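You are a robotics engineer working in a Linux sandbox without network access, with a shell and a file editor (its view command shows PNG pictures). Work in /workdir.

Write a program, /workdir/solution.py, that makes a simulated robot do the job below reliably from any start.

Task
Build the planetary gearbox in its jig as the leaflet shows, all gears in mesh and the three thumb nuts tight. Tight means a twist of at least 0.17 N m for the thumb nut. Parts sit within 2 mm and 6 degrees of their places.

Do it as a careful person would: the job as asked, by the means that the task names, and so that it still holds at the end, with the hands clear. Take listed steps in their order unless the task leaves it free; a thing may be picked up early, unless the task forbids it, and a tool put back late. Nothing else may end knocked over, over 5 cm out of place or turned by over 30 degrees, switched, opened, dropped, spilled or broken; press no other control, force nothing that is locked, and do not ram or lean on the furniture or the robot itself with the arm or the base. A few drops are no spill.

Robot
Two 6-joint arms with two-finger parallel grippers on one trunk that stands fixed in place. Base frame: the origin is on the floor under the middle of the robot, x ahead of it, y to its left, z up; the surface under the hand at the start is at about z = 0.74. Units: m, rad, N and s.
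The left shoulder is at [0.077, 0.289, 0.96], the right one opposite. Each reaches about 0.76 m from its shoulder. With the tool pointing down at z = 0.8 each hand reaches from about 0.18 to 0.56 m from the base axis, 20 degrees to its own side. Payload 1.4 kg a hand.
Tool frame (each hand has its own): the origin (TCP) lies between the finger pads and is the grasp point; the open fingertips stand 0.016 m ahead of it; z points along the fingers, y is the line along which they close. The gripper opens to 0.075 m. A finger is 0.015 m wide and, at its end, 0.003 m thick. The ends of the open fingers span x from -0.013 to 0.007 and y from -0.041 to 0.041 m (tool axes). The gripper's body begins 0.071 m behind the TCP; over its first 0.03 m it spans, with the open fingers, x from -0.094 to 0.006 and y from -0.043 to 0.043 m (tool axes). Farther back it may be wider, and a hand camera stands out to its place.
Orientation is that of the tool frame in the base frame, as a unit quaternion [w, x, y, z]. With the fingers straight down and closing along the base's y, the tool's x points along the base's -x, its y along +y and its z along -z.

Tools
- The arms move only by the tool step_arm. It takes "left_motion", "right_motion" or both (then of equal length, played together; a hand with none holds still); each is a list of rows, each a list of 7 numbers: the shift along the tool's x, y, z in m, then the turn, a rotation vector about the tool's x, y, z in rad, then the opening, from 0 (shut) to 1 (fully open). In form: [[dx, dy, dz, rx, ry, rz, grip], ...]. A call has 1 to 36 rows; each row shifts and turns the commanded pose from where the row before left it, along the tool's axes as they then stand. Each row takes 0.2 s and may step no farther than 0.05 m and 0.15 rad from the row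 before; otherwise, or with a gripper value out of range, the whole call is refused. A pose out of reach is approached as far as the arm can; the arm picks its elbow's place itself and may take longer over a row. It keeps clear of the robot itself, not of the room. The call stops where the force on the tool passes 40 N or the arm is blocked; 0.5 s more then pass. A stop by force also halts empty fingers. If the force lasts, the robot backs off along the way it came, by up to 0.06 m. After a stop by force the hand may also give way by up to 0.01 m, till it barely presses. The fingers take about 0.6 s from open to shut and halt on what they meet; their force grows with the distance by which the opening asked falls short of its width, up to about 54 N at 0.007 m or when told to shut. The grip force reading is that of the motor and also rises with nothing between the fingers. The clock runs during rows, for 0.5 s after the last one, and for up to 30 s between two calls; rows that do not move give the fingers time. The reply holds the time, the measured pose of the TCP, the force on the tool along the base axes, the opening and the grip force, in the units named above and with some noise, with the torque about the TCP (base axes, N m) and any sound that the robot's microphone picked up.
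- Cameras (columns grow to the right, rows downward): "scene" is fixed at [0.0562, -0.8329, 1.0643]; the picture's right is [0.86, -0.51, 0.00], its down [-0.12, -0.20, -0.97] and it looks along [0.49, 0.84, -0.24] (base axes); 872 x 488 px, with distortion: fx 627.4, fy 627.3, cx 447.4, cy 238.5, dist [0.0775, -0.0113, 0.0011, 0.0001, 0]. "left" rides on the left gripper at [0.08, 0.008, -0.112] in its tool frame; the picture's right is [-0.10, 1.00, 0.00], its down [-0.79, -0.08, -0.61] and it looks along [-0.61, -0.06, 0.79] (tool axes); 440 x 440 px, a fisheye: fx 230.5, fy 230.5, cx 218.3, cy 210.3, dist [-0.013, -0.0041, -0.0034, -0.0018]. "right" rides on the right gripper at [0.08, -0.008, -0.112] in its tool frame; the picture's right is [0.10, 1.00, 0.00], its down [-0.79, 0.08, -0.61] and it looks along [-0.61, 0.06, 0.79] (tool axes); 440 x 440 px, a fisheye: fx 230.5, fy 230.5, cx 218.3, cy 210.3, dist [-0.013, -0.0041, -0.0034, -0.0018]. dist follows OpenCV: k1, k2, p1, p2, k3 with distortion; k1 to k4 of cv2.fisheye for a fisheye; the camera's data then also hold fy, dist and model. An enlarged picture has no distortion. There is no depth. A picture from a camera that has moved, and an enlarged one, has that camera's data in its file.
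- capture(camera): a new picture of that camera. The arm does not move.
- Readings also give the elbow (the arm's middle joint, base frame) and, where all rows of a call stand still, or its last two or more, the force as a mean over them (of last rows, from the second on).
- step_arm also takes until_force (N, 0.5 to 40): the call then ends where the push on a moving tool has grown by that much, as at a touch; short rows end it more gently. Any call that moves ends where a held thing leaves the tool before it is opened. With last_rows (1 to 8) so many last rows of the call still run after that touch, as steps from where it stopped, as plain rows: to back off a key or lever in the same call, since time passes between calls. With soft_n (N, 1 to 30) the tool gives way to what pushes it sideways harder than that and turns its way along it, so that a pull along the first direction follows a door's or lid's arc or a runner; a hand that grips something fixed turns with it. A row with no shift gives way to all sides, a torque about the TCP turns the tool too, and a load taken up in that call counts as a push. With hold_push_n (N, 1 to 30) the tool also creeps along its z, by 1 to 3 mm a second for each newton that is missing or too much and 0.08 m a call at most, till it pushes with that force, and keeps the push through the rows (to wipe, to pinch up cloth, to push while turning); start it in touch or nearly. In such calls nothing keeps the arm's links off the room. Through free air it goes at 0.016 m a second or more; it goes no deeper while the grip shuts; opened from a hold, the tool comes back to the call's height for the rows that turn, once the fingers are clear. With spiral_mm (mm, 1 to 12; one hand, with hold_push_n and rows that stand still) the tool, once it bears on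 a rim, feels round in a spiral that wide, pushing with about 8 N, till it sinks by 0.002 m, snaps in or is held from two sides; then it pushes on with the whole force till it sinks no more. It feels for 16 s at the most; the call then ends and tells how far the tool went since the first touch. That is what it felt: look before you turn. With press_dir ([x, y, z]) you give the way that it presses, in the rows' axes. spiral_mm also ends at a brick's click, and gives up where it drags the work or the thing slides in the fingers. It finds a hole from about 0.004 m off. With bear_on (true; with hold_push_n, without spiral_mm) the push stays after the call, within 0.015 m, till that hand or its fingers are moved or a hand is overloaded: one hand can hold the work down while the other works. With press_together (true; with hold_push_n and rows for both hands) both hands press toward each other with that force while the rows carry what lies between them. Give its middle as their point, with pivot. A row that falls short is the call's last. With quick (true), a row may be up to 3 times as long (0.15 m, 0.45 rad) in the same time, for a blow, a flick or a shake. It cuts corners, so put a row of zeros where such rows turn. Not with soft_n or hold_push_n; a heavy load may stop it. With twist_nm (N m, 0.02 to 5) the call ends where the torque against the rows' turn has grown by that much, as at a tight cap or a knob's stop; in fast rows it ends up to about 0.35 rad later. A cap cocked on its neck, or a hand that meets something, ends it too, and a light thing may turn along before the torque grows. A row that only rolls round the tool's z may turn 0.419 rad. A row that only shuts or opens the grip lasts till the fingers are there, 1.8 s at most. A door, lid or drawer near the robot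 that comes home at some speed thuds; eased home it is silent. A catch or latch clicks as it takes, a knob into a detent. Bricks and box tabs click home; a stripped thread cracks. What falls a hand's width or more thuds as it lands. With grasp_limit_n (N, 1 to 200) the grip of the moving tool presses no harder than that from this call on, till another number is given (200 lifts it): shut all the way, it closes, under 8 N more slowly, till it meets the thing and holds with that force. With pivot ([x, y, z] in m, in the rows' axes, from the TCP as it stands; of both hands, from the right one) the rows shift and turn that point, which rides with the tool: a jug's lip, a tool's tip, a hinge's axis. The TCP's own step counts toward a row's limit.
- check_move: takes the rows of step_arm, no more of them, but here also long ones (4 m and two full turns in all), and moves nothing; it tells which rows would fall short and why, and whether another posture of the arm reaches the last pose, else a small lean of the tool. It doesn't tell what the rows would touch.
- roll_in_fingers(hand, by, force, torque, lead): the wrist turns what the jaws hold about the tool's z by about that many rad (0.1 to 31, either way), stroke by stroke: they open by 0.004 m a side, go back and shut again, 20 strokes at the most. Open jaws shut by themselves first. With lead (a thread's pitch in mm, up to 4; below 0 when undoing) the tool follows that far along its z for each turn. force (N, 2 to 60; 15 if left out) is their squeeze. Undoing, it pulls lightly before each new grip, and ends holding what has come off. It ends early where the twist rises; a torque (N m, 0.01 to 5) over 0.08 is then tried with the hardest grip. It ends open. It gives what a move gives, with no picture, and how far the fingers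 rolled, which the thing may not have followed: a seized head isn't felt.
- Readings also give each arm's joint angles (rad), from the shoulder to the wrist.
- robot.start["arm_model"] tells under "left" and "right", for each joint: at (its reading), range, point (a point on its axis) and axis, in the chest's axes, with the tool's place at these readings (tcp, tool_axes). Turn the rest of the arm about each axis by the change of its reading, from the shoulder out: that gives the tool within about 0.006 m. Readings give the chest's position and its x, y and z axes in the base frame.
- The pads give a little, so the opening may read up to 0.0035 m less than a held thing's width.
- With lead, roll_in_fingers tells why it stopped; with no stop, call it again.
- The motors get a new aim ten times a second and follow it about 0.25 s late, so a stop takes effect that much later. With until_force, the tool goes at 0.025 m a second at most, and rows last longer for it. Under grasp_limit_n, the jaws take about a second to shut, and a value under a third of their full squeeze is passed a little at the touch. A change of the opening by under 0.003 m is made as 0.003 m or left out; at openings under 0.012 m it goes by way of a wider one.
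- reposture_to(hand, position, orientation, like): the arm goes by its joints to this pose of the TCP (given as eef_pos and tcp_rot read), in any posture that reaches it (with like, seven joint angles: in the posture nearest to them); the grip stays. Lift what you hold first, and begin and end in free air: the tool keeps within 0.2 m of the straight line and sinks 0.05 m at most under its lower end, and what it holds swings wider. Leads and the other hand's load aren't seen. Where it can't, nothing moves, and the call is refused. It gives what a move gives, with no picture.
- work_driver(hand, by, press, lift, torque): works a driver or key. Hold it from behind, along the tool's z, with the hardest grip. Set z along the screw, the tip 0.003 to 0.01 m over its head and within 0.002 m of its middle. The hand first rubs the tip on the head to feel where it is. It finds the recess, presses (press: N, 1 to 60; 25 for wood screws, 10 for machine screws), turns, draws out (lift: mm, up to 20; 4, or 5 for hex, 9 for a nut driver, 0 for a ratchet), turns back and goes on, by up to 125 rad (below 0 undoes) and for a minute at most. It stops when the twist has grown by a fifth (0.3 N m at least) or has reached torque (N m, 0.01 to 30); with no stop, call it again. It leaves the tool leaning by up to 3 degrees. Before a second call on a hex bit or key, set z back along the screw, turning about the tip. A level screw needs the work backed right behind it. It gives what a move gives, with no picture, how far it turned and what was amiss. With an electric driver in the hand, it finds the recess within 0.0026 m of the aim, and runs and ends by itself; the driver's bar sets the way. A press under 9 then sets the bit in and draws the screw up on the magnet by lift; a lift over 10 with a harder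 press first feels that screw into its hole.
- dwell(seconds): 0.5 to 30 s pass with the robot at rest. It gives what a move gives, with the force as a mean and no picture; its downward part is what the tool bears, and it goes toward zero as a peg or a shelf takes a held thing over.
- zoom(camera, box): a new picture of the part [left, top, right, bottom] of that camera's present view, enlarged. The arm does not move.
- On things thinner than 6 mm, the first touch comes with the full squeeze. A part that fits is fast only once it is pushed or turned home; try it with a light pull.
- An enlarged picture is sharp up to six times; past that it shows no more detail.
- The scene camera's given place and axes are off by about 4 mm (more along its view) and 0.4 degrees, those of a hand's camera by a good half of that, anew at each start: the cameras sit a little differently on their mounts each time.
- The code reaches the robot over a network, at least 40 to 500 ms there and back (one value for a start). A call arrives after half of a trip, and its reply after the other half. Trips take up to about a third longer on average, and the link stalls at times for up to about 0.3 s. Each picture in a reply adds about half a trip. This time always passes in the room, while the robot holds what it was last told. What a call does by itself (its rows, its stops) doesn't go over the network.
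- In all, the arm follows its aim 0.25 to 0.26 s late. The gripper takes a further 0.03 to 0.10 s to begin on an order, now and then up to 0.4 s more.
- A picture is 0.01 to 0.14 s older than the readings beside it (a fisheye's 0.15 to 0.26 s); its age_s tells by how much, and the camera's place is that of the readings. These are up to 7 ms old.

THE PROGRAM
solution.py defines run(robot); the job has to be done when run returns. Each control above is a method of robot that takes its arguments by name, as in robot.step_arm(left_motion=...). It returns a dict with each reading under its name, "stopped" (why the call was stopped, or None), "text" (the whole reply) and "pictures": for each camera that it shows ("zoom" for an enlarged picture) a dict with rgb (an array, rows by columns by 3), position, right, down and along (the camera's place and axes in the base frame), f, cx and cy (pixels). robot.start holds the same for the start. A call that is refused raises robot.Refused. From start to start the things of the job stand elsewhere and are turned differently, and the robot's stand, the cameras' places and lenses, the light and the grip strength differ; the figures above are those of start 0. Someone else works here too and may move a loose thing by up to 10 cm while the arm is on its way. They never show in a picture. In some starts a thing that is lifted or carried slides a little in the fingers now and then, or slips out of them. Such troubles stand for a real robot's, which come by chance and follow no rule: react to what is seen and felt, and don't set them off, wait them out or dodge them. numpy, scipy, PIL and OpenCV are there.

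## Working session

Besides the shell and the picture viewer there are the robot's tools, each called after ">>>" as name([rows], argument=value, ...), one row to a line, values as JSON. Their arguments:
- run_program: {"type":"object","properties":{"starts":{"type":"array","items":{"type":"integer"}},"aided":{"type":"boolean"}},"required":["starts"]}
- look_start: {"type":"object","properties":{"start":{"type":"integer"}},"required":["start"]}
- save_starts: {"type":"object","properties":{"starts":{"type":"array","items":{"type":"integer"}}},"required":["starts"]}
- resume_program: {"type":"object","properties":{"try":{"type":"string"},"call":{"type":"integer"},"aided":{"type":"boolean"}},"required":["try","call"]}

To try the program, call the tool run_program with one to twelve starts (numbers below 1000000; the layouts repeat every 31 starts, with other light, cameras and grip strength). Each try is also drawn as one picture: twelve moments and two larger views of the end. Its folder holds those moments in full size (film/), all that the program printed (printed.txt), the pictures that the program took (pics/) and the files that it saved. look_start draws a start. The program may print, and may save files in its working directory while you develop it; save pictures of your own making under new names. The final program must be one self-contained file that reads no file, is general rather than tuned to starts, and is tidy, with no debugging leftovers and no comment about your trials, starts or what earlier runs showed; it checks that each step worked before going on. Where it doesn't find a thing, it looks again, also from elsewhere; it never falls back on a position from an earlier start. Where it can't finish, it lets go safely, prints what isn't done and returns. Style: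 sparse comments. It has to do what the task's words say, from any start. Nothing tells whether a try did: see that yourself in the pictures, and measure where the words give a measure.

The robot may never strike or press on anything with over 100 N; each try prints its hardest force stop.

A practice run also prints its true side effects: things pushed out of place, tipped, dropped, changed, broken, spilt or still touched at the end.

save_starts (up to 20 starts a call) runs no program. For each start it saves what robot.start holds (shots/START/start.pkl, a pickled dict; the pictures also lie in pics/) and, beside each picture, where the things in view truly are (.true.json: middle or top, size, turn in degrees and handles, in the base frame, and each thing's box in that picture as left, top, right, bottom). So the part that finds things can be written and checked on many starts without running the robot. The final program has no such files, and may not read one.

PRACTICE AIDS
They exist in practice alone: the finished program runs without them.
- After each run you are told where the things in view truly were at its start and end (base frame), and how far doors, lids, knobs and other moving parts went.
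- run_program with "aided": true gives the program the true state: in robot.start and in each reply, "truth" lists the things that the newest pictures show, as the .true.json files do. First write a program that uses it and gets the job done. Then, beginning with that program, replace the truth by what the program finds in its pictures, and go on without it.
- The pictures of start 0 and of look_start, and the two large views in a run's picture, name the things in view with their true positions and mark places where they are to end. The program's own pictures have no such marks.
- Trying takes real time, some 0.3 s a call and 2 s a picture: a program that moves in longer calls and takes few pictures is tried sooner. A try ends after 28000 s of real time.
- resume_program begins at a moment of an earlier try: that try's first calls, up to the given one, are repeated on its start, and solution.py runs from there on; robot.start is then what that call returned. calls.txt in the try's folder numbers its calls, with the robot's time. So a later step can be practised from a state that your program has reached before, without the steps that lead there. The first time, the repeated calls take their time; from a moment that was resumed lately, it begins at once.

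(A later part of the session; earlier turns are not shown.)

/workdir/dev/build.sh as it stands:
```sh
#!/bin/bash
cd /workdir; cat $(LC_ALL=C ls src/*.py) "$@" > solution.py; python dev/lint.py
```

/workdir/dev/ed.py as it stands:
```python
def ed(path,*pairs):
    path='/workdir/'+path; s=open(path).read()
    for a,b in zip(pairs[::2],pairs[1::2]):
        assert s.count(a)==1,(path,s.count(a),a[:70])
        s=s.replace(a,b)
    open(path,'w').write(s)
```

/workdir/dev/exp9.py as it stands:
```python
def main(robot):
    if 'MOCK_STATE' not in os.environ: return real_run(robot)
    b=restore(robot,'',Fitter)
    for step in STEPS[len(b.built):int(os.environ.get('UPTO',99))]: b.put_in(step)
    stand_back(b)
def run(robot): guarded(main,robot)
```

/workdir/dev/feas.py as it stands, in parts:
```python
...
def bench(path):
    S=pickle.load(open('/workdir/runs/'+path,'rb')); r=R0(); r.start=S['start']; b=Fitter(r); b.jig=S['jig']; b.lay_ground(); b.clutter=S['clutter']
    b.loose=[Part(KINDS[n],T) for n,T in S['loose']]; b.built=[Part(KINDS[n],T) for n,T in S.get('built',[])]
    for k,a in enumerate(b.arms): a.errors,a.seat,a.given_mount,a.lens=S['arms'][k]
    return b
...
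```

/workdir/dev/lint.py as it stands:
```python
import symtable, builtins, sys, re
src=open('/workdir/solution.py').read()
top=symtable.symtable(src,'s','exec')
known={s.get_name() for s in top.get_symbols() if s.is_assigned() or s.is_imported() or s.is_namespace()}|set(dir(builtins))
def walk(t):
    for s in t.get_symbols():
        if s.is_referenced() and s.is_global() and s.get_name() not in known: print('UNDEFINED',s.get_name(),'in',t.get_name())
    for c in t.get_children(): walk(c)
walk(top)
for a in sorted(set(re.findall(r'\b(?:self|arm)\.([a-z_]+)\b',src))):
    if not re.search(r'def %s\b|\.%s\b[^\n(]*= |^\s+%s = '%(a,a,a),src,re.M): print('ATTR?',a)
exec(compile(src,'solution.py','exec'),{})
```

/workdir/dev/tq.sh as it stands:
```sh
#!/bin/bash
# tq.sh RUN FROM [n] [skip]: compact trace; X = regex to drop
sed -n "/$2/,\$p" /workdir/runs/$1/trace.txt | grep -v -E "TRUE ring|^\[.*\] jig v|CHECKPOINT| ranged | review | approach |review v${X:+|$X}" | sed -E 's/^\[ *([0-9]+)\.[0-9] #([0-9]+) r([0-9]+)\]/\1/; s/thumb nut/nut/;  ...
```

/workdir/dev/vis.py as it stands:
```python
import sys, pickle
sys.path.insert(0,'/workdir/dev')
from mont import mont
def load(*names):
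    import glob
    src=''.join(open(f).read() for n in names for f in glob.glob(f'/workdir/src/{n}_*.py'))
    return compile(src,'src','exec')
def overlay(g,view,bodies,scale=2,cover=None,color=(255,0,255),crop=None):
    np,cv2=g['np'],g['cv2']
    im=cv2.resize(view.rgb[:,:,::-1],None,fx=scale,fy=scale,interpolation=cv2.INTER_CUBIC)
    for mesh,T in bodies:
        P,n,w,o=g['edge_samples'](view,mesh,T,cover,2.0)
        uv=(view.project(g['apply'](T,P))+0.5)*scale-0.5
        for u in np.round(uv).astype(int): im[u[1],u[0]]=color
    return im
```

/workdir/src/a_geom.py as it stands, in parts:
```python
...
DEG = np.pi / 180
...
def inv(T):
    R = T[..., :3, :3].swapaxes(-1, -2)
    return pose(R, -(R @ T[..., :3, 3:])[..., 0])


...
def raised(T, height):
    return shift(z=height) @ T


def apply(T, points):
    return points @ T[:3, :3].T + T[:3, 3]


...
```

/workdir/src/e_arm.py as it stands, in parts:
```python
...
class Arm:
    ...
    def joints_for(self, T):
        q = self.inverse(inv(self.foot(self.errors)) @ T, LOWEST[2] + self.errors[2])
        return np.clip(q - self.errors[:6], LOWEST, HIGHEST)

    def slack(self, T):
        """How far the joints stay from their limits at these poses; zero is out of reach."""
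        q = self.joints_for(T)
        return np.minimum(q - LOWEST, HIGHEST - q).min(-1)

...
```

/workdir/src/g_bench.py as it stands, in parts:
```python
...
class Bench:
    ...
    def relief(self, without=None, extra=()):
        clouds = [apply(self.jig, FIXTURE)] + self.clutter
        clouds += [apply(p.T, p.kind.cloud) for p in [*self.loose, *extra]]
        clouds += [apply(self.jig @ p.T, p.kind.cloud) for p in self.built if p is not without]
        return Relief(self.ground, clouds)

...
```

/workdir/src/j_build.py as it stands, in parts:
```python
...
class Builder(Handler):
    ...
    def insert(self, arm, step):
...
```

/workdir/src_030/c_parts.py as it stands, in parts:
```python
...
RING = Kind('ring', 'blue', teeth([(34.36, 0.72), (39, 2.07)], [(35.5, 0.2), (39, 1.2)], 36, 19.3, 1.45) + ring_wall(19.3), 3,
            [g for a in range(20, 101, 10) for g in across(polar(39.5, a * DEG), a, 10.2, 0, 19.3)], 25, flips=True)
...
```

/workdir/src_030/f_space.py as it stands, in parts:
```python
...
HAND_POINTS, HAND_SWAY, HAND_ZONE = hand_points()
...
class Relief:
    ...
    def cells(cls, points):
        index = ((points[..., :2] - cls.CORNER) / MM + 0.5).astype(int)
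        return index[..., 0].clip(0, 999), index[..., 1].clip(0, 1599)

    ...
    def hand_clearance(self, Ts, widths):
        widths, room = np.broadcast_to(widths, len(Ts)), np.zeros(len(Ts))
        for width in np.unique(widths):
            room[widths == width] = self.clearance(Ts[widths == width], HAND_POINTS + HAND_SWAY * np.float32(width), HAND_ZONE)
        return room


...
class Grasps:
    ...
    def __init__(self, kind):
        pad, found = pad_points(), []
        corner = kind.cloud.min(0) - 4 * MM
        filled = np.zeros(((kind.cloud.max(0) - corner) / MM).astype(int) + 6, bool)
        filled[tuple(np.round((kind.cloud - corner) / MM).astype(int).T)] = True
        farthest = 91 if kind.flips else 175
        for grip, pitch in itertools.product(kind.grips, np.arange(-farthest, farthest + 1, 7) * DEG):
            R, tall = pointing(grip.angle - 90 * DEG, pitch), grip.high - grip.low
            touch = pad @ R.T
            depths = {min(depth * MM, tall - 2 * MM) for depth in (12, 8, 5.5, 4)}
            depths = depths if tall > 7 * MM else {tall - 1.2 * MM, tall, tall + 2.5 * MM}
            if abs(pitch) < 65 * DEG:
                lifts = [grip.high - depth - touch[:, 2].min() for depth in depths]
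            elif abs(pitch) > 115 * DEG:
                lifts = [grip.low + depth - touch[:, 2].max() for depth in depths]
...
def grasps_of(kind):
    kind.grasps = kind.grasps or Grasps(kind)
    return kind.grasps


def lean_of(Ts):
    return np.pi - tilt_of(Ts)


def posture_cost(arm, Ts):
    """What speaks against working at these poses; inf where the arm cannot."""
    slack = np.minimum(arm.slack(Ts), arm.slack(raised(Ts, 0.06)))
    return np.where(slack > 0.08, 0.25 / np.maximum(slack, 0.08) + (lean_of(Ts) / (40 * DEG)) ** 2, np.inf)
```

```bash
cd /workdir; sed -E 's/^\[ *([0-9]+\.[0-9]) #([0-9]+) r([0-9]+)\]/\1/' mock/a/trace.txt | awk '$1>325 && $1<375' | grep -v -E "jig v|ranged|review" | cut -c1-140 | head -50
```

```text
329.6 held v182 planet edge 0.55 width 25.5 change [-0.0 0.0 0.1 -0.0 -0.0 -0.0]
329.6  goal [24.0 -0.1 25.3 105.8] drop 0.00 lean 35 slack 0.75
332.3  approach [-0.0 0.0 1.5 0.0 -0.0 -0.0] calls 3
333.4  lower [0.0 -0.0 12.5 0.0 -0.0 -0.0] -> [-0.0 -0.0 -0.0 -0.0 0.0 0.0] F [0.0 0.0 0.0]
333.4 held v187 planet edge 0.56 width 25.5 change [0.0 0.0 -0.0 -0.2 -0.0 -0.1]
333.4  on course [-0.4 0.0 0.0 0.1 -0.0 0.2]
334.7  lower [-0.4 -0.0 1.8 0.1 -0.0 0.2] -> [0.0 0.0 0.0 -0.0 0.0 0.0] F [0.0 0.0 0.0]
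334.7  release tilt 0 lean 35
336.8 identify v190 planet OK edge 0.65 col 0.68 n 312 tilt 0 [23.7 -0.1 31.4] low 803.4
336.8 PLACED planet [-0.0 -0.0 -0.1 0.0 0.1 -0.2]
336.8 CHECKPOINT 11 397
336.8 === STEP 12 ring
338.9 mesh error 0.03
338.9 TROUBLE the ring is not where it was thought to be
338.9 SURVEY ['ring']
341.8 identify v195 ring OK edge 0.52 col 0.92 n 1090 tilt 0 [100.1 145.0 -14.6] low 753.7
341.8 scan v196 [100.0 145.0 -18.1]
341.8 lacking []
343.9 mesh error 0.11
343.9 TROUBLE the ring is not where it was thought to be
343.9 SURVEY ['ring']
346.4 identify v200 ring OK edge 0.52 col 0.92 n 1078 tilt 0 [100.0 145.0 -14.6] low 753.7
346.4 scan v201 [100.1 145.1 -18.1]
346.4 lacking []
348.5 mesh error 0.10
348.5 CLUTCH ring inf
348.5 TROUBLE the ring is not where it was thought to be
348.5 SURVEY ['ring']
351.0 identify v205 ring OK edge 0.52 col 0.92 n 1087 tilt 0 [100.0 145.1 -14.6] low 753.7
351.0 scan v206 [100.0 145.0 -18.1]
351.0 lacking []
353.1 mesh error 0.10
353.1 CLUTCH ring inf
353.1 TROUBLE the ring is not where it was thought to be
353.1 SURVEY ['ring']
355.6 identify v210 ring OK edge 0.52 col 0.92 n 1081 tilt 0 [100.1 145.1 -14.6] low 753.7
355.6 scan v211 [100.0 145.0 -18.1]
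355.6 lacking []
357.7 mesh error 0.08
357.7 PICK ring right lean 56 in part 56 tilt 0 w 10.20 slack 0.31
360.6 identify v215 ring OK edge 0.38 col 0.94 n 1079 tilt 0 [100.1 145.0 -14.4] low 754.0
363.4  lower [0.0 0.0 17.0 -0.0 -0.0 -0.0] -> [0.0 0.0 0.0 0.0 -0.0 0.0] F [0.0 0.0 0.0]
364.1  picked width 9.1 [0.0 0.0 0.0 0.0 -0.0 0.0] [0.0 0.0 0.0]
364.1 SET DOWN ring
366.0 held v216 ring edge 0.61 width 9.1 change [-0.0 0.2 0.3 -0.2 0.1 0.1]
369.5 held v217 ring edge 0.61 width 9.1 change [-0.0 -0.0 0.0 -0.0 0.0 -0.0]
370.8  lower [-0.0 0.0 15.0 0.0 0.0 0.0] -> [-0.0 0.0 0.0 -0.0 0.0 0.0] F [0.0 0.0 0.0]
370.8  release tilt 3 lean 53
372.9 identify v218 ring OK edge 0.40 col 0.98 n 1003 tilt 0 [-60.4 149.4 -14.5] low 753.9
374.4  FREE FINGERS 7.08 18.07 75.00
```

```bash
cd /workdir; W=120 X="held|lower|goal" dev/tq.sh 027_start146 "STEP 12" 30; cat > /tmp/t.py <<'EOF'
import sys; sys.path.insert(0,'/workdir/dev')
from feas import *
b=bench('../mock/a/state_11.pkl'); part=[p for p in b.loose if p.kind is RING][0]; print(part.middle,b.jig[:3,3])
g=grasps_of(RING); holds=(RING.symmetries[:,None]@g.T).reshape(-1,4,4); Ts=part.T@holds; rel=b.relief()
for arm in b.arms:
    c=posture_cost(arm,Ts); ok=np.flatnonzero(np.isfinite(c)); print(arm.name,len(ok),'max slack',arm.slack(Ts).max())
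    if not len(ok): continue
    room=rel.hand_clearance(Ts[ok],0.0202)
    for k in ok[np.argsort(-room)][:6]:
        pts=apply(Ts[k],HAND_POINTS+HAND_SWAY*0.0202); gap=pts[:,2]-rel.layers[(HAND_ZONE,*rel.cells(pts))]; i=gap.argmin()
        print(' lean %.0f'%(lean_of(Ts[k])/DEG),'cost %.1f'%c[k],'room %.1f'%(gap[i]*1e3),np.round(apply(inv(b.jig),pts[i])*1e3),'zone',HAND_ZONE[i],np.round((HAND_POINTS[i])*1e3))
EOF
OMP_NUM_THREADS=1 python /tmp/t.py
```

```text
729 === STEP 12 ring
732 TEXT ['stops so far: 1, the hardest at 40 N']
732 mesh error -1.91
732 CLUTCH ring inf
732 TROUBLE the ring lost
732 SURVEY ['ring']
736 TEXT ['stops so far: 1, the hardest at 40 N']
736 id v265 ring OK edge 0.68 col 0.89 n 991 tilt 0 [103.6 144.1 -15.0] low 753.6
736 scan v266 [102.1 142.9 -18.6]
736 lacking []
739 TEXT ['stops so far: 1, the hardest at 40 N']
739 mesh error -1.89
739 CLUTCH ring inf
739 TROUBLE the ring lost
739 SURVEY ['ring']
743 TEXT ['stops so far: 1, the hardest at 40 N']
743 id v270 ring OK edge 0.68 col 0.88 n 1037 tilt 0 [103.2 147.1 -14.4] low 754.4
743 scan v271 [102.4 146.8 -18.9]
743 lacking []
746 TEXT ['stops so far: 1, the hardest at 40 N']
746 mesh error -1.85
746 CLUTCH ring inf
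746 TROUBLE the ring lost
746 SURVEY ['ring']
749 TEXT ['stops so far: 1, the hardest at 40 N']
749 id v275 ring OK edge 0.69 col 0.88 n 1005 tilt 0 [102.5 147.5 -14.6] low 753.9
749 scan v276 [103.0 147.3 -18.6]
749 lacking []
752 TEXT ['stops so far: 1, the hardest at 40 N']
752 mesh error -1.86
[0.69757802 0.00291175 0.76356732] [ 0.59510025 -0.14034233  0.7780246 ]
left 51 max slack 0.6397052646953608
 lean 56 cost 3.0 room -6.7 [-40. 187. -25.] zone 2 [102.  24. -96.]
 lean 56 cost 2.6 room -6.7 [-31. 210. -25.] zone 2 [102.  24. -96.]
 lean 56 cost 2.6 room -6.7 [-44. 167. -25.] zone 2 [102. -24. -96.]
 lean 56 cost 2.6 room -6.7 [-17. 232. -25.] zone 2 [102.  24. -96.]
 lean 56 cost 3.0 room -6.7 [-46. 142. -25.] zone 2 [102. -24. -96.]
 lean 56 cost 2.8 room -6.7 [ -0. 251. -25.] zone 2 [102.  24. -96.]
right 59 max slack 0.6244432456498382
 lean 56 cost 3.0 room -6.8 [-48.  89. -25.] zone 2 [102. -24. -96.]
 lean 56 cost 3.0 room -6.8 [-36.  92. -25.] zone 2 [102. -24. -96.]
 lean 56 cost 3.0 room -8.3 [-48.  89. -26.] zone 2 [102. -24. -96.]
 lean 56 cost 3.0 room -8.3 [-36.  93. -26.] zone 2 [102. -24. -96.]
 lean 56 cost 3.0 room -10.8 [-47.  89. -29.] zone 2 [102. -24. -96.]
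 lean 56 cost 3.0 room -10.8 [-35.  93. -29.] zone 2 [102. -24. -96.]
```

```bash
cd /workdir; cat >> /tmp/t.py <<'EOF'
for arm in b.arms:
  for lean in (35,42,49,56):
    k=np.flatnonzero(np.abs(lean_of(Ts)/DEG-lean)<1); s=arm.slack(Ts[k]); s6=arm.slack(raised(Ts[k],0.06)); j=k[np.argmax(s)]
    print(arm.name,lean,'slack %.2f %.2f'%(s.max(),s6.max()),np.round(arm.joints_for(Ts[j])/DEG),np.round(Ts[j][:3,3]*1e3),'room %.1f'%(rel.hand_clearance(Ts[j][None],0.0202)[0]*1e3))
EOF
OMP_NUM_THREADS=1 python /tmp/t.py | tail -8; W=120 X="TEXT|goal" dev/tq.sh 027_start146 "STEP 12" 40 30 | head -30
```

```text
left 35 slack 0.00 0.00 [  20.   82.   22.   88.   57. -107.] [733. -15. 778.] room -101.6
left 42 slack 0.00 0.00 [  19.   83.   22.   88.   50. -111.] [734. -14. 777.] room -123.0
left 49 slack 0.00 0.00 [  17.   84.   22.   88.   44. -115.] [734. -13. 776.] room -144.3
left 56 slack 0.41 0.37 [ 24.  75.  45.   8.  75. -12.] [664. -20. 784.] room -6.7
right 35 slack 0.00 0.00 [ 27.  83.  22.  88. 108. 118.] [733. -15. 778.] room -101.6
right 42 slack 0.00 0.00 [ 27.  84.  22.  88. 110. 118.] [734. -14. 777.] room -123.0
right 49 slack 0.00 0.00 [ 28.  85.  22.  88. 113. 118.] [734. -13. 776.] room -144.3
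right 56 slack 0.39 0.34 [ 27.  75.  44.   7. 107.  13.] [694. -37. 784.] room -30.9
759 mesh error -1.87
759 PICK ring left lean 56 in part 56 tilt 0 w 10.20 slack 0.36
766 id v285 ring OK edge 0.45 col 0.79 n 564 tilt 1 [106.4 147.0 -18.8] low 749.6
770 STOP r4 the force on the tool changed 
770 lower [1.0 -0.4 15.7 0.1 -0.1 -0.2] -> [0.3 0.9 -1.9 0.3 0.2 -0.0] F [-1.9 0.5 -1.0]
772 picked width 9.6 [0.2 0.6 -1.1 0.1 -0.1 0.2] [-0.8 -0.1 -1.3]
772 SET DOWN ring
775 held v286 ring edge 0.69 width 9.6 change [-1.6 1.3 -1.7 -1.4 -0.7 -0.6]
778 held v287 ring edge 0.72 width 9.6 change [0.3 -0.0 -0.2 -0.5 0.1 -0.3]
780 lower [0.9 0.2 14.9 0.3 0.0 -0.1] -> [0.4 0.6 0.8 0.3 0.0 -0.1] F [-1.2 0.4 -0.3]
780 release tilt 3 lean 53
782 id v288 ring OK edge 0.49 col 0.82 n 548 tilt 1 [-60.3 151.2 -17.6] low 750.2
788 mesh error -1.84
788 PICK ring right lean 36 in part 35 tilt 1 w 10.20 slack 0.75
796 id v292 ring OK edge 0.61 col 0.94 n 916 tilt 0 [-63.0 153.9 -14.0] low 753.3
802 lower [-0.9 -0.4 16.5 0.0 0.3 0.4] -> [-1.9 0.1 -0.4 0.0 0.2 0.6] F [-0.6 0.3 1.2]
803 picked width 9.6 [-1.7 0.1 -0.4 0.0 0.2 0.6] [-1.2 -0.2 1.6]
813 held v296 ring edge 0.64 width 9.6 change [-0.6 1.6 1.0 -0.5 -0.0 -0.6]
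820 lower [-0.2 0.2 12.7 -0.0 -0.1 -0.1] -> [0.5 0.9 0.0 -0.1 0.0 -0.3] F [-0.3 0.0 0.7]
820 held v301 ring edge 0.62 width 9.6 change [0.5 0.2 -0.9 -0.1 0.0 -0.0]
820 on course [0.0 0.4 1.0 0.0 -0.1 -0.3]
823 TRUE output carrier [-0.7 17.1 0.6] yaw -57 tilt 0
824 lower [0.1 0.3 24.7 0.0 -0.1 -0.3] -> [0.5 0.3 -0.3 0.0 0.0 -0.2] F [-4.3 -2.0 1.6]
824 release tilt 0 lean 35
826 id v304 ring OK edge 0.55 col 0.72 n 595 tilt 0 [1.0 0.0 28.8] low 797.3
826 PLACED ring [0.5 0.1 0.2 -0.3 -0.2 -0.4]
826 === STEP 13 spider
826 PICK spider right lean 35 in part 35 tilt 0 w 14.00 slack 0.51
832 id v306 spider OK edge 0.73 col 0.86 n 370 tilt 0 [60.3 -278.8 -10.9] low 763.7
837 lower [-1.0 0.6 15.4 -0.0 -0.1 -0.3] -> [-0.3 -0.0 -0.0 -0.0 -0.1 -0.3] F [-1.0 -0.2 0.9]
```

```bash
cd /workdir; cat > /tmp/e4.py <<'EOF'
import sys; sys.path.insert(0,'/workdir/dev')
from ed import ed
ed('src/f_space.py','''np.arange(-farthest, farthest + 1, 7) * DEG):''','''np.r_[-farthest:farthest + 1:7, 53] * DEG):''')
EOF
cd dev; python /tmp/e4.py; cd ..; sed -i 's/for lean in (35,42,49,56)/for lean in (53,56)/' /tmp/t.py; OMP_NUM_THREADS=1 python /tmp/t.py
```

```text
[0.69757802 0.00291175 0.76356732] [ 0.59510025 -0.14034233  0.7780246 ]
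left 63 max slack 0.6397052646953608
 lean 53 cost 3.5 room 1.0 [-31. 211. -17.] zone 2 [102.  24. -96.]
 lean 53 cost 3.4 room 1.0 [-45. 167. -17.] zone 2 [102. -24. -96.]
 lean 53 cost 3.2 room 1.0 [-18. 233. -17.] zone 2 [102.  24. -96.]
 lean 53 cost 3.6 room -0.5 [-31. 211. -19.] zone 2 [102.  24. -96.]
 lean 53 cost 3.4 room -0.5 [-45. 167. -19.] zone 2 [102. -24. -96.]
 lean 53 cost 3.2 room -0.5 [-18. 233. -19.] zone 2 [102.  24. -96.]
right 74 max slack 0.6244432456498382
 lean 56 cost 3.0 room -6.8 [-48.  89. -25.] zone 2 [102. -24. -96.]
 lean 56 cost 3.0 room -6.8 [-36.  92. -25.] zone 2 [102. -24. -96.]
 lean 56 cost 3.0 room -8.3 [-48.  89. -26.] zone 2 [102. -24. -96.]
 lean 56 cost 3.0 room -8.3 [-36.  93. -26.] zone 2 [102. -24. -96.]
 lean 56 cost 3.0 room -10.8 [-47.  89. -29.] zone 2 [102. -24. -96.]
 lean 56 cost 3.0 room -10.8 [-35.  93. -29.] zone 2 [102. -24. -96.]
left 53 slack 0.26 0.17 [ 24.  78.  37.  16.  76. -13.] [664. -20. 784.] room 1.0
left 56 slack 0.41 0.37 [ 24.  75.  45.   8.  75. -12.] [664. -20. 784.] room -6.7
right 53 slack 0.22 0.12 [ 27.  79.  35.  16. 106.  13.] [694. -37. 784.] room -23.2
right 56 slack 0.39 0.34 [ 27.  75.  44.   7. 107.  13.] [694. -37. 784.] room -30.9
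```

```bash
cd /workdir; dev/build.sh dev/hook.py dev/exp9.py; cp -r src src_031
```

```text
ATTR? told
```

>>> run_program(starts=[239,247,223,243,245,246,226,232,230,237,225,222], aided=true)

```text
start 239: the program ran to its end; ended at 2273 s after 1338 calls; force stops 0; side effects: none; picture: runs/031_start239/film.png
truly, at the start (base frame, m): output bearing middle [0.464, -0.15, 0.758], turned 36.0 degrees; output carrier middle [0.668, -0.279, 0.774], turned -78.0 degrees; middle carrier middle [0.58, -0.327, 0.77], turned -110.0 degrees; middle sun gear middle [0.47, -0.29, 0.768], turned -137.0 degrees; input sun gear middle [0.607, -0.245, 0.77], turned -166.0 degrees; planet gear middle [0.535, 0.21, 0.76], turned -54.0 degrees; planet gear middle [0.447, -0.071, 0.754], turned -127.0 degrees; planet gear middle [0.58, 0.067, 0.76], turned -170.0 degrees; planet gear middle [0.447, 0.164, 0.754], turned -157.0 degrees; planet gear middle [0.457, -0.023, 0.76], turned -38.0 degrees; planet gear middle [0.447, -0.237, 0.754], turned -68.0 degrees; ring gear middle [0.666, 0.194, 0.764], turned 19.0 degrees; ring gear middle [0.685, 0.013, 0.764], turned 97.0 degrees; gearbox spider middle [0.663, -0.408, 0.767], turned -82.0 degrees; hand crank middle [0.539, -0.505, 0.754], turned -131.0 degrees; thumb nut middle [0.558, -0.389, 0.761], turned -171.0 degrees
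truly, at the end (base frame, m): output bearing middle [0.591, -0.13, 0.776], turned 52.0 degrees; output carrier middle [0.597, -0.129, 0.778], turned -78.0 degrees; middle carrier middle [0.597, -0.128, 0.806], turned -67.0 degrees; middle sun gear middle [0.591, -0.13, 0.799], turned 173.0 degrees; input sun gear middle [0.592, -0.13, 0.819], turned -145.0 degrees; planet gear middle [0.614, -0.121, 0.809], turned -124.0 degrees; planet gear middle [0.572, -0.116, 0.809], turned 56.0 degrees; planet gear middle [0.575, -0.113, 0.791], turned -132.0 degrees; planet gear middle [0.584, -0.153, 0.791], turned 108.0 degrees; planet gear middle [0.615, -0.125, 0.791], turned -72.0 degrees; planet gear middle [0.589, -0.154, 0.809], turned 145.0 degrees; ring gear middle [0.588, -0.124, 0.788], turned 30.0 degrees; ring gear middle [0.588, -0.124, 0.807], turned 30.0 degrees; gearbox spider middle [0.585, -0.119, 0.82], turned 30.0 degrees; hand crank middle [0.581, -0.138, 0.839], turned -145.0 degrees; thumb nut middle [0.643, -0.13, 0.83], turned 153.0 degrees
The gearbox is built and its thumb nuts are tight.

start 247: the program ran to its end; ended at 1719 s after 1226 calls; force stops 0; side effects: none; picture: runs/031_start247/film.png
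truly, at the start (base frame, m): output bearing middle [0.493, -0.334, 0.758], turned 152.0 degrees; output carrier middle [0.689, -0.207, 0.772], turned 179.0 degrees; middle carrier middle [0.58, -0.277, 0.77], turned -110.0 degrees; middle sun gear middle [0.483, -0.408, 0.768], turned -78.0 degrees; input sun gear middle [0.496, -0.178, 0.77], turned 92.0 degrees; planet gear middle [0.46, 0.282, 0.753], turned -15.0 degrees; planet gear middle [0.554, 0.119, 0.76], turned -68.0 degrees; planet gear middle [0.515, 0.229, 0.76], turned -3.0 degrees; planet gear middle [0.543, 0.296, 0.746], turned -42.0 degrees; planet gear middle [0.447, -0.049, 0.754], turned -55.0 degrees; planet gear middle [0.461, 0.011, 0.76], turned 114.0 degrees; ring gear middle [0.665, 0.255, 0.764], turned -153.0 degrees; ring gear middle [0.655, 0.093, 0.764], turned -91.0 degrees; gearbox spider middle [0.663, -0.358, 0.767], turned -82.0 degrees; hand crank middle [0.592, -0.19, 0.768], turned 88.0 degrees; thumb nut middle [0.587, -0.46, 0.747], turned 110.0 degrees
truly, at the end (base frame, m): output bearing middle [0.59, -0.081, 0.776], turned 144.0 degrees; output carrier middle [0.591, -0.086, 0.778], turned -168.0 degrees; middle carrier middle [0.593, -0.076, 0.806], turned -39.0 degrees; middle sun gear middle [0.59, -0.081, 0.799], turned -102.0 degrees; input sun gear middle [0.589, -0.081, 0.819], turned 141.0 degrees; planet gear middle [0.598, -0.103, 0.809], turned 154.0 degrees; planet gear middle [0.567, -0.073, 0.791], turned -98.0 degrees; planet gear middle [0.595, -0.104, 0.791], turned -98.0 degrees; planet gear middle [0.566, -0.077, 0.809], turned 4.0 degrees; planet gear middle [0.605, -0.062, 0.809], turned -146.0 degrees; planet gear middle [0.608, -0.064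, 0.791], turned 111.0 degrees; ring gear middle [0.586, -0.087, 0.788], turned 150.0 degrees; ring gear middle [0.597, -0.081, 0.807], turned -90.0 degrees; gearbox spider middle [0.583, -0.069, 0.82], turned 30.0 degrees; hand crank middle [0.591, -0.068, 0.839], turned 81.0 degrees; thumb nut middle [0.564, -0.035, 0.83], turned 156.0 degrees
The gearbox is built and its thumb nuts are tight.

start 223: the program ran to its end; ended at 1989 s after 1243 calls; force stops 0; side effects: none; picture: runs/031_start223/film.png
truly, at the start (base frame, m): output bearing middle [0.476, -0.043, 0.758], turned 105.0 degrees; output carrier middle [0.7, -0.1, 0.772], turned 163.0 degrees; middle carrier middle [0.58, -0.327, 0.77], turned -110.0 degrees; middle sun gear middle [0.498, -0.255, 0.768], turned -83.0 degrees; input sun gear middle [0.495, -0.312, 0.77], turned -99.0 degrees; planet gear middle [0.541, -0.004, 0.76], turned -84.0 degrees; planet gear middle [0.548, 0.108, 0.76], turned -79.0 degrees; planet gear middle [0.447, 0.144, 0.754], turned 155.0 degrees; planet gear middle [0.448, 0.245, 0.746], turned 134.0 degrees; planet gear middle [0.491, -0.097, 0.76], turned 110.0 degrees; planet gear middle [0.515, 0.216, 0.76], turned -75.0 degrees; ring gear middle [0.69, 0.187, 0.764], turned -8.0 degrees; ring gear middle [0.634, 0.008, 0.764], turned 89.0 degrees; gearbox spider middle [0.663, -0.408, 0.767], turned -82.0 degrees; hand crank middle [0.569, -0.425, 0.768], turned 58.0 degrees; thumb nut middle [0.445, -0.399, 0.75], turned -70.0 degrees
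truly, at the end (base frame, m): output bearing middle [0.59, -0.13, 0.776], turned 148.0 degrees; output carrier middle [0.593, -0.135, 0.778], turned -154.0 degrees; middle carrier middle [0.594, -0.126, 0.806], turned -46.0 degrees; middle sun gear middle [0.59, -0.13, 0.799], turned -106.0 degrees; input sun gear middle [0.59, -0.13, 0.819], turned -155.0 degrees; planet gear middle [0.603, -0.11, 0.791], turned -69.0 degrees; planet gear middle [0.567, -0.123, 0.809], turned -103.0 degrees; planet gear middle [0.6, -0.152, 0.791], turned -39.0 degrees; planet gear middle [0.607, -0.114, 0.809], turned 107.0 degrees; planet gear middle [0.566, -0.129, 0.791], turned 53.0 degrees; planet gear middle [0.595, -0.153, 0.809], turned -73.0 degrees; ring gear middle [0.597, -0.13, 0.807], turned -90.0 degrees; ring gear middle [0.586, -0.123, 0.788], turned 30.0 degrees; gearbox spider middle [0.583, -0.119, 0.82], turned 30.0 degrees; hand crank middle [0.602, -0.124, 0.839], turned 25.0 degrees; thumb nut middle [0.642, -0.13, 0.83], turned 24.0 degrees
The gearbox is built and its thumb nuts are tight.

start 243: the program ran to its end; ended at 2229 s after 1295 calls; force stops 0; side effects: none; picture: runs/031_start243/film.png
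truly, at the start (base frame, m): output bearing middle [0.562, 0.208, 0.758], turned 18.0 degrees; output carrier middle [0.668, -0.129, 0.774], turned -78.0 degrees; middle carrier middle [0.58, -0.177, 0.77], turned -110.0 degrees; middle sun gear middle [0.471, 0.02, 0.768], turned -110.0 degrees; input sun gear middle [0.495, -0.162, 0.77], turned -99.0 degrees; planet gear middle [0.511, 0.206, 0.76], turned 20.0 degrees; planet gear middle [0.488, -0.033, 0.76], turned 18.0 degrees; planet gear middle [0.515, 0.368, 0.76], turned -89.0 degrees; planet gear middle [0.446, 0.322, 0.753], turned 112.0 degrees; planet gear middle [0.512, 0.157, 0.76], turned -169.0 degrees; planet gear middle [0.444, 0.076, 0.753], turned -51.0 degrees; ring gear middle [0.673, 0.337, 0.764], turned 170.0 degrees; ring gear middle [0.662, 0.195, 0.764], turned -106.0 degrees; gearbox spider middle [0.663, -0.258, 0.767], turned -82.0 degrees; hand crank middle [0.538, -0.349, 0.754], turned 173.0 degrees; thumb nut middle [0.5, -0.105, 0.761], turned 125.0 degrees
truly, at the end (base frame, m): output carrier middle [0.594, 0.023, 0.778], turned -50.0 degrees; middle carrier middle [0.591, 0.025, 0.806], turned -17.0 degrees; middle sun gear middle [0.59, 0.02, 0.799], turned -17.0 degrees; input sun gear middle [0.59, 0.02, 0.819], turned -159.0 degrees; planet gear middle [0.567, 0.028, 0.791], turned -8.0 degrees; planet gear middle [0.594, -0.004, 0.791], turned -5.0 degrees; planet gear middle [0.566, 0.014, 0.809], turned -41.0 degrees; planet gear middle [0.606, 0.002, 0.809], turned 108.0 degrees; planet gear middle [0.608, 0.035, 0.791], turned -129.0 degrees; planet gear middle [0.597, 0.043, 0.809], turned 49.0 degrees; ring gear middle [0.586, 0.013, 0.788], turned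 149.0 degrees; ring gear middle [0.597, 0.02, 0.807], turned -90.0 degrees; gearbox spider middle [0.583, 0.031, 0.82], turned 30.0 degrees; hand crank middle [0.578, 0.015, 0.839], turned -159.0 degrees; thumb nut middle [0.564, 0.065, 0.83], turned 151.0 degrees; thumb nut middle [0.642, 0.019, 0.83], turned -83.0 degrees
The gearbox is built and its thumb nuts are tight.

start 245: the program ran to its end; ended at 1793 s after 1312 calls; force stops 0; side effects: none; picture: runs/031_start245/film.png
truly, at the start (base frame, m): output bearing middle [0.539, -0.435, 0.753], turned -6.0 degrees; output carrier middle [0.643, -0.231, 0.772], turned 137.0 degrees; middle carrier middle [0.53, -0.277, 0.77], turned -110.0 degrees; middle sun gear middle [0.489, -0.358, 0.768], turned 101.0 degrees; input sun gear middle [0.556, -0.209, 0.77], turned -14.0 degrees; planet gear middle [0.479, 0.024, 0.76], turned -97.0 degrees; planet gear middle [0.45, 0.083, 0.76], turned 50.0 degrees; planet gear middle [0.519, 0.069, 0.76], turned 82.0 degrees; planet gear middle [0.456, 0.292, 0.746], turned -10.0 degrees; planet gear middle [0.505, 0.295, 0.746], turned 11.0 degrees; planet gear middle [0.406, -0.069, 0.76], turned 179.0 degrees; ring gear middle [0.628, 0.284, 0.761], turned 84.0 degrees; ring gear middle [0.621, 0.14, 0.764], turned -170.0 degrees; gearbox spider middle [0.613, -0.358, 0.767], turned -82.0 degrees; hand crank middle [0.413, -0.379, 0.768], turned -122.0 degrees; thumb nut middle [0.503, -0.207, 0.761], turned 43.0 degrees
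truly, at the end (base frame, m): output bearing middle [0.54, -0.08, 0.776], turned 90.0 degrees; output carrier middle [0.537, -0.085, 0.778], turned 149.0 degrees; middle carrier middle [0.546, -0.081, 0.806], turned -93.0 degrees; middle sun gear middle [0.54, -0.08, 0.799], turned 147.0 degrees; input sun gear middle [0.54, -0.08, 0.819], turned 49.0 degrees; planet gear middle [0.564, -0.081, 0.791], turned -73.0 degrees; planet gear middle [0.528, -0.059, 0.791], turned 45.0 degrees; planet gear middle [0.527, -0.1, 0.809], turned 81.0 degrees; planet gear middle [0.564, -0.082, 0.809], turned 50.0 degrees; planet gear middle [0.529, -0.059, 0.809], turned 19.0 degrees; planet gear middle [0.528, -0.101, 0.791], turned -133.0 degrees; ring gear middle [0.537, -0.074, 0.788], turned 30.0 degrees; ring gear middle [0.536, -0.087, 0.807], turned 150.0 degrees; gearbox spider middle [0.534, -0.069, 0.82], turned 30.0 degrees; hand crank middle [0.532, -0.09, 0.839], turned -131.0 degrees; thumb nut middle [0.514, -0.035, 0.83], turned 78.0 degrees
The gearbox is built and its thumb nuts are tight.

start 246: the program ran to its end; ended at 2001 s after 1270 calls; force stops 0; side effects: none; picture: runs/031_start246/film.png
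truly, at the start (base frame, m): output bearing middle [0.546, -0.18, 0.758], turned -103.0 degrees; output carrier middle [0.618, -0.229, 0.774], turned -78.0 degrees; middle carrier middle [0.53, -0.277, 0.77], turned -110.0 degrees; middle sun gear middle [0.414, -0.125, 0.768], turned 95.0 degrees; input sun gear middle [0.362, -0.276, 0.751], turned -89.0 degrees; planet gear middle [0.431, 0.206, 0.76], turned 141.0 degrees; planet gear middle [0.554, 0.289, 0.746], turned -2.0 degrees; planet gear middle [0.423, 0.024, 0.76], turned 88.0 degrees; planet gear middle [0.396, 0.263, 0.753], turned 80.0 degrees; planet gear middle [0.498, 0.067, 0.76], turned -48.0 degrees; planet gear middle [0.506, 0.295, 0.746], turned -134.0 degrees; ring gear middle [0.675, 0.254, 0.76], turned -138.0 degrees; ring gear middle [0.605, 0.105, 0.764], turned 6.0 degrees; gearbox spider middle [0.613, -0.358, 0.767], turned -82.0 degrees; hand crank middle [0.497, -0.449, 0.754], turned 152.0 degrees; thumb nut middle [0.514, -0.383, 0.761], turned 62.0 degrees
truly, at the end (base frame, m): output bearing middle [0.54, -0.081, 0.776], turned -110.0 degrees; output carrier middle [0.546, -0.078, 0.778], turned -70.0 degrees; middle carrier middle [0.546, -0.081, 0.806], turned -97.0 degrees; middle sun gear middle [0.54, -0.08, 0.799], turned -37.0 degrees; input sun gear middle [0.541, -0.08, 0.819], turned 34.0 degrees; planet gear middle [0.522, -0.065, 0.791], turned 91.0 degrees; planet gear middle [0.564, -0.083, 0.809], turned 55.0 degrees; planet gear middle [0.563, -0.072, 0.791], turned 63.0 degrees; planet gear middle [0.526, -0.1, 0.809], turned 55.0 degrees; planet gear middle [0.536, -0.104, 0.791], turned 3.0 degrees; planet gear middle [0.531, -0.058, 0.809],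 turned -124.0 degrees; ring gear middle [0.536, -0.087, 0.807], turned 149.0 degrees; ring gear middle [0.536, -0.074, 0.788], turned 29.0 degrees; gearbox spider middle [0.534, -0.069, 0.82], turned 29.0 degrees; hand crank middle [0.53, -0.088, 0.839], turned -146.0 degrees; thumb nut middle [0.592, -0.081, 0.83], turned 33.0 degrees
The gearbox is built and its thumb nuts are tight.

start 226: the program ran to its end; ended at 1922 s after 1352 calls; force stops 0; side effects: none; picture: runs/031_start226/film.png
truly, at the start (base frame, m): output bearing middle [0.457, -0.013, 0.758], turned 126.0 degrees; output carrier middle [0.692, -0.188, 0.766], turned -6.0 degrees; middle carrier middle [0.58, -0.277, 0.77], turned -110.0 degrees; middle sun gear middle [0.439, -0.353, 0.759], turned -161.0 degrees; input sun gear middle [0.605, -0.194, 0.77], turned 108.0 degrees; planet gear middle [0.56, 0.28, 0.753], turned 163.0 degrees; planet gear middle [0.486, -0.07, 0.76], turned 162.0 degrees; planet gear middle [0.52, 0.177, 0.76], turned -64.0 degrees; planet gear middle [0.492, 0.238, 0.76], turned -83.0 degrees; planet gear middle [0.566, 0.022, 0.76], turned -68.0 degrees; planet gear middle [0.517, 0.07, 0.76], turned 121.0 degrees; ring gear middle [0.663, 0.28, 0.762], turned 153.0 degrees; ring gear middle [0.681, 0.062, 0.764], turned -169.0 degrees; gearbox spider middle [0.663, -0.358, 0.767], turned -82.0 degrees; hand crank middle [0.527, -0.45, 0.762], turned 90.0 degrees; thumb nut middle [0.445, -0.313, 0.75], turned 103.0 degrees
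truly, at the end (base frame, m): output bearing middle [0.59, -0.08, 0.776], turned 165.0 degrees; output carrier middle [0.594, -0.076, 0.778], turned -41.0 degrees; middle carrier middle [0.594, -0.076, 0.806], turned -47.0 degrees; middle sun gear middle [0.59, -0.08, 0.799], turned 133.0 degrees; input sun gear middle [0.59, -0.08, 0.819], turned 83.0 degrees; planet gear middle [0.566, -0.073, 0.809], turned 47.0 degrees; planet gear middle [0.566, -0.075, 0.791], turned 128.0 degrees; planet gear middle [0.607, -0.064, 0.809], turned -72.0 degrees; planet gear middle [0.595, -0.104, 0.809], turned -73.0 degrees; planet gear middle [0.597, -0.103, 0.791], turned -111.0 degrees; planet gear middle [0.606, -0.062, 0.791], turned 128.0 degrees; ring gear middle [0.586, -0.087, 0.788], turned 150.0 degrees; ring gear middle [0.586, -0.087, 0.807], turned 150.0 degrees; gearbox spider middle [0.583, -0.069, 0.82], turned 30.0 degrees; hand crank middle [0.578, -0.085, 0.839], turned -157.0 degrees; thumb nut middle [0.564, -0.035, 0.83], turned -7.0 degrees
The gearbox is built and its thumb nuts are tight.

start 232: the program ran to its end; ended at 2603 s after 1503 calls; force stops 0; side effects: none; picture: runs/031_start232/film.png
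truly, at the start (base frame, m): output bearing middle [0.501, 0.156, 0.758], turned -71.0 degrees; output carrier middle [0.71, -0.033, 0.772], turned -118.0 degrees; middle carrier middle [0.58, -0.177, 0.77], turned -110.0 degrees; middle sun gear middle [0.58, -0.079, 0.768], turned -116.0 degrees; input sun gear middle [0.498, -0.126, 0.77], turned -132.0 degrees; planet gear middle [0.499, 0.398, 0.746], turned -131.0 degrees; planet gear middle [0.508, 0.204, 0.76], turned -174.0 degrees; planet gear middle [0.495, -0.059, 0.76], turned 99.0 degrees; planet gear middle [0.524, 0.318, 0.76], turned -134.0 degrees; planet gear middle [0.444, -0.029, 0.753], turned -70.0 degrees; planet gear middle [0.466, 0.038, 0.76], turned -50.0 degrees; ring gear middle [0.632, 0.365, 0.764], turned -21.0 degrees; ring gear middle [0.656, 0.169, 0.764], turned -94.0 degrees; gearbox spider middle [0.663, -0.258, 0.767], turned -82.0 degrees; hand crank middle [0.558, -0.291, 0.768], turned -89.0 degrees; thumb nut middle [0.483, -0.343, 0.747], turned 21.0 degrees
truly, at the end (base frame, m): output bearing middle [0.59, 0.02, 0.776], turned -65.0 degrees; output carrier middle [0.593, 0.015, 0.778], turned -151.0 degrees; middle carrier middle [0.593, 0.025, 0.806], turned -34.0 degrees; middle sun gear middle [0.59, 0.02, 0.799], turned -93.0 degrees; input sun gear middle [0.59, 0.02, 0.819], turned -137.0 degrees; planet gear middle [0.602, -0.001, 0.791], turned -164.0 degrees; planet gear middle [0.601, -0.001, 0.809], turned 81.0 degrees; planet gear middle [0.602, 0.041, 0.791], turned 136.0 degrees; planet gear middle [0.566, 0.022, 0.809], turned -159.0 degrees; planet gear middle [0.604, 0.04, 0.809], turned -158.0 degrees; planet gear middle [0.566, 0.021,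 0.791], turned -105.0 degrees; ring gear middle [0.598, 0.02, 0.807], turned -90.0 degrees; ring gear middle [0.598, 0.02, 0.788], turned -90.0 degrees; gearbox spider middle [0.584, 0.032, 0.82], turned 30.0 degrees; hand crank middle [0.581, 0.011, 0.839], turned -137.0 degrees; thumb nut middle [0.642, 0.02, 0.83], turned -31.0 degrees
The gearbox is built and its thumb nuts are tight.

start 230: the program ran to its end; ended at 2129 s after 1327 calls; force stops 0; side effects: none; picture: runs/031_start230/film.png
truly, at the start (base frame, m): output bearing middle [0.465, -0.142, 0.758], turned 33.0 degrees; output carrier middle [0.706, -0.153, 0.772], turned -85.0 degrees; middle carrier middle [0.58, -0.277, 0.77], turned -110.0 degrees; middle sun gear middle [0.461, -0.281, 0.768], turned 157.0 degrees; input sun gear middle [0.535, -0.451, 0.756], turned -72.0 degrees; planet gear middle [0.444, 0.169, 0.754], turned 90.0 degrees; planet gear middle [0.447, 0.034, 0.754], turned -103.0 degrees; planet gear middle [0.494, -0.201, 0.76], turned -173.0 degrees; planet gear middle [0.554, 0.024, 0.76], turned 2.0 degrees; planet gear middle [0.562, 0.17, 0.76], turned -98.0 degrees; planet gear middle [0.515, 0.292, 0.746], turned -23.0 degrees; ring gear middle [0.661, 0.294, 0.759], turned -23.0 degrees; ring gear middle [0.656, 0.069, 0.764], turned -94.0 degrees; gearbox spider middle [0.663, -0.358, 0.767], turned -82.0 degrees; hand crank middle [0.463, -0.05, 0.768], turned 34.0 degrees; thumb nut middle [0.464, -0.335, 0.761], turned 73.0 degrees
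truly, at the end (base frame, m): output bearing middle [0.59, -0.08, 0.776], turned 40.0 degrees; output carrier middle [0.595, -0.081, 0.778], turned -101.0 degrees; middle carrier middle [0.595, -0.079, 0.806], turned -79.0 degrees; middle sun gear middle [0.59, -0.08, 0.799], turned -136.0 degrees; input sun gear middle [0.59, -0.08, 0.819], turned -45.0 degrees; planet gear middle [0.613, -0.075, 0.809], turned -68.0 degrees; planet gear middle [0.582, -0.102, 0.809], turned 142.0 degrees; planet gear middle [0.574, -0.098, 0.791], turned -170.0 degrees; planet gear middle [0.613, -0.084, 0.791], turned -24.0 degrees; planet gear middle [0.574, -0.062, 0.809], turned -7.0 degrees; ring gear middle [0.598, -0.08, 0.788], turned -90.0 degrees; ring gear middle [0.598, -0.08, 0.807], turned -90.0 degrees; gearbox spider middle [0.583, -0.069, 0.82], turned 30.0 degrees; hand crank middle [0.602, -0.076, 0.839], turned 15.0 degrees; thumb nut middle [0.564, -0.125, 0.83], turned 130.0 degrees; thumb nut middle [0.564, -0.035, 0.83], turned -75.0 degrees
The gearbox is built and its thumb nuts are tight.

start 237: the program ran to its end; ended at 1930 s after 1413 calls; force stops 0; side effects: none; picture: runs/031_start237/film.png
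truly, at the start (base frame, m): output bearing middle [0.456, -0.053, 0.758], turned 75.0 degrees; output carrier middle [0.668, -0.279, 0.774], turned -78.0 degrees; middle carrier middle [0.58, -0.327, 0.77], turned -110.0 degrees; middle sun gear middle [0.549, -0.023, 0.768], turned 152.0 degrees; input sun gear middle [0.511, -0.528, 0.751], turned 124.0 degrees; planet gear middle [0.556, 0.06, 0.76], turned -103.0 degrees; planet gear middle [0.691, 0.232, 0.752], turned 158.0 degrees; planet gear middle [0.485, 0.095, 0.76], turned 95.0 degrees; planet gear middle [0.458, 0.161, 0.76], turned 36.0 degrees; planet gear middle [0.52, 0.233, 0.746], turned -166.0 degrees; planet gear middle [0.484, -0.14, 0.76], turned -123.0 degrees; ring gear middle [0.674, 0.143, 0.764], turned 0.0 degrees; ring gear middle [0.656, 0.019, 0.764], turned -94.0 degrees; gearbox spider middle [0.663, -0.408, 0.767], turned -82.0 degrees; hand crank middle [0.541, -0.432, 0.768], turned 170.0 degrees; thumb nut middle [0.48, -0.234, 0.761], turned 53.0 degrees
truly, at the end (base frame, m): output bearing middle [0.59, -0.131, 0.776], turned 99.0 degrees; output carrier middle [0.594, -0.128, 0.778], turned -59.0 degrees; middle carrier middle [0.594, -0.128, 0.806], turned -57.0 degrees; middle sun gear middle [0.59, -0.131, 0.799], turned 123.0 degrees; input sun gear middle [0.59, -0.131, 0.819], turned -50.0 degrees; planet gear middle [0.568, -0.12, 0.809], turned -141.0 degrees; planet gear middle [0.591, -0.155, 0.809], turned 130.0 degrees; planet gear middle [0.61, -0.119, 0.791], turned 74.0 degrees; planet gear middle [0.59, -0.155, 0.791], turned 45.0 degrees; planet gear middle [0.61, -0.118, 0.809], turned -20.0 degrees; planet gear middle [0.569, -0.119, 0.791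], turned -136.0 degrees; ring gear middle [0.597, -0.131, 0.807], turned -90.0 degrees; ring gear middle [0.597, -0.131, 0.788], turned -90.0 degrees; gearbox spider middle [0.583, -0.12, 0.82], turned 30.0 degrees; hand crank middle [0.577, -0.133, 0.839], turned -170.0 degrees; thumb nut middle [0.564, -0.085, 0.83], turned 103.0 degrees
The gearbox is built and its thumb nuts are tight.

start 225: the program ran to its end; ended at 1682 s after 1222 calls; force stops 0; side effects: none; picture: runs/031_start225/film.png
truly, at the start (base frame, m): output bearing middle [0.515, -0.092, 0.758], turned -90.0 degrees; output carrier middle [0.658, -0.135, 0.772], turned 1.0 degrees; middle carrier middle [0.53, -0.177, 0.77], turned -110.0 degrees; middle sun gear middle [0.421, -0.104, 0.768], turned 174.0 degrees; input sun gear middle [0.464, -0.157, 0.77], turned 11.0 degrees; planet gear middle [0.439, 0.104, 0.76], turned -96.0 degrees; planet gear middle [0.411, 0.274, 0.76], turned -39.0 degrees; planet gear middle [0.498, 0.367, 0.76], turned -92.0 degrees; planet gear middle [0.412, 0.39, 0.746], turned -18.0 degrees; planet gear middle [0.393, -0.001, 0.753], turned 91.0 degrees; planet gear middle [0.429, 0.206, 0.76], turned -178.0 degrees; ring gear middle [0.66, 0.362, 0.76], turned -61.0 degrees; ring gear middle [0.614, 0.194, 0.764], turned -148.0 degrees; gearbox spider middle [0.613, -0.258, 0.767], turned -82.0 degrees; hand crank middle [0.371, -0.27, 0.749], turned -99.0 degrees; thumb nut middle [0.395, -0.054, 0.75], turned -29.0 degrees
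truly, at the end (base frame, m): output bearing middle [0.54, 0.02, 0.776], turned -89.0 degrees; middle carrier middle [0.543, 0.025, 0.806], turned -34.0 degrees; middle sun gear middle [0.54, 0.02, 0.799], turned 148.0 degrees; input sun gear middle [0.54, 0.02, 0.819], turned 45.0 degrees; planet gear middle [0.521, 0.006, 0.791], turned -91.0 degrees; planet gear middle [0.55, -0.002, 0.809], turned -160.0 degrees; planet gear middle [0.537, 0.044, 0.791], turned -149.0 degrees; planet gear middle [0.516, 0.022, 0.809], turned -130.0 degrees; planet gear middle [0.554, 0.04, 0.809], turned -39.0 degrees; planet gear middle [0.562, 0.01, 0.791], turned -120.0 degrees; ring gear middle [0.548, 0.02, 0.807], turned -90.0 degrees; ring gear middle [0.536, 0.013, 0.788], turned 149.0 degrees; gearbox spider middle [0.533, 0.031, 0.82], turned 30.0 degrees; hand crank middle [0.531, 0.011, 0.839], turned -135.0 degrees; thumb nut middle [0.514, -0.025, 0.83], turned -147.0 degrees; thumb nut middle [0.514, 0.065, 0.83], turned 107.0 degrees
The gearbox is built and its thumb nuts are tight.

start 222: the program ran to its end; ended at 2206 s after 1341 calls; force stops 0; side effects: none; picture: runs/031_start222/film.png
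truly, at the start (base frame, m): output bearing middle [0.469, -0.159, 0.758], turned 144.0 degrees; output carrier middle [0.685, -0.109, 0.772], turned 34.0 degrees; middle carrier middle [0.58, -0.177, 0.77], turned -110.0 degrees; middle sun gear middle [0.418, -0.28, 0.75], turned -158.0 degrees; input sun gear middle [0.486, 0.08, 0.77], turned -121.0 degrees; planet gear middle [0.448, 0.235, 0.754], turned -28.0 degrees; planet gear middle [0.553, 0.166, 0.76], turned -86.0 degrees; planet gear middle [0.597, 0.366, 0.76], turned -101.0 degrees; planet gear middle [0.52, 0.275, 0.76], turned -23.0 degrees; planet gear middle [0.524, 0.393, 0.746], turned 166.0 degrees; planet gear middle [0.466, 0.377, 0.754], turned 90.0 degrees; ring gear middle [0.723, 0.301, 0.764], turned -174.0 degrees; ring gear middle [0.656, 0.169, 0.764], turned -94.0 degrees; gearbox spider middle [0.663, -0.258, 0.767], turned -82.0 degrees; hand crank middle [0.535, -0.295, 0.768], turned 116.0 degrees; thumb nut middle [0.462, 0.015, 0.761], turned -59.0 degrees
truly, at the end (base frame, m): output bearing middle [0.589, 0.021, 0.776], turned 157.0 degrees; output carrier middle [0.584, 0.024, 0.778], turned 56.0 degrees; middle carrier middle [0.593, 0.017, 0.806], turned -138.0 degrees; middle sun gear middle [0.589, 0.021, 0.799], turned 162.0 degrees; input sun gear middle [0.589, 0.021, 0.819], turned -160.0 degrees; planet gear middle [0.596, 0.044, 0.809], turned 110.0 degrees; planet gear middle [0.605, 0.003, 0.809], turned -133.0 degrees; planet gear middle [0.587, -0.003, 0.791], turned -127.0 degrees; planet gear middle [0.565, 0.015, 0.809], turned -162.0 degrees; planet gear middle [0.569, 0.034, 0.791], turned 23.0 degrees; ring gear middle [0.585, 0.014, 0.807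], turned 150.0 degrees; ring gear middle [0.597, 0.021, 0.788], turned -90.0 degrees; gearbox spider middle [0.582, 0.032, 0.82], turned 30.0 degrees; hand crank middle [0.577, 0.017, 0.839], turned -161.0 degrees; thumb nut middle [0.563, 0.066, 0.83], turned -26.0 degrees; thumb nut middle [0.641, 0.021, 0.83], turned -151.0 degrees
The gearbox is built and its thumb nuts are tight.
```

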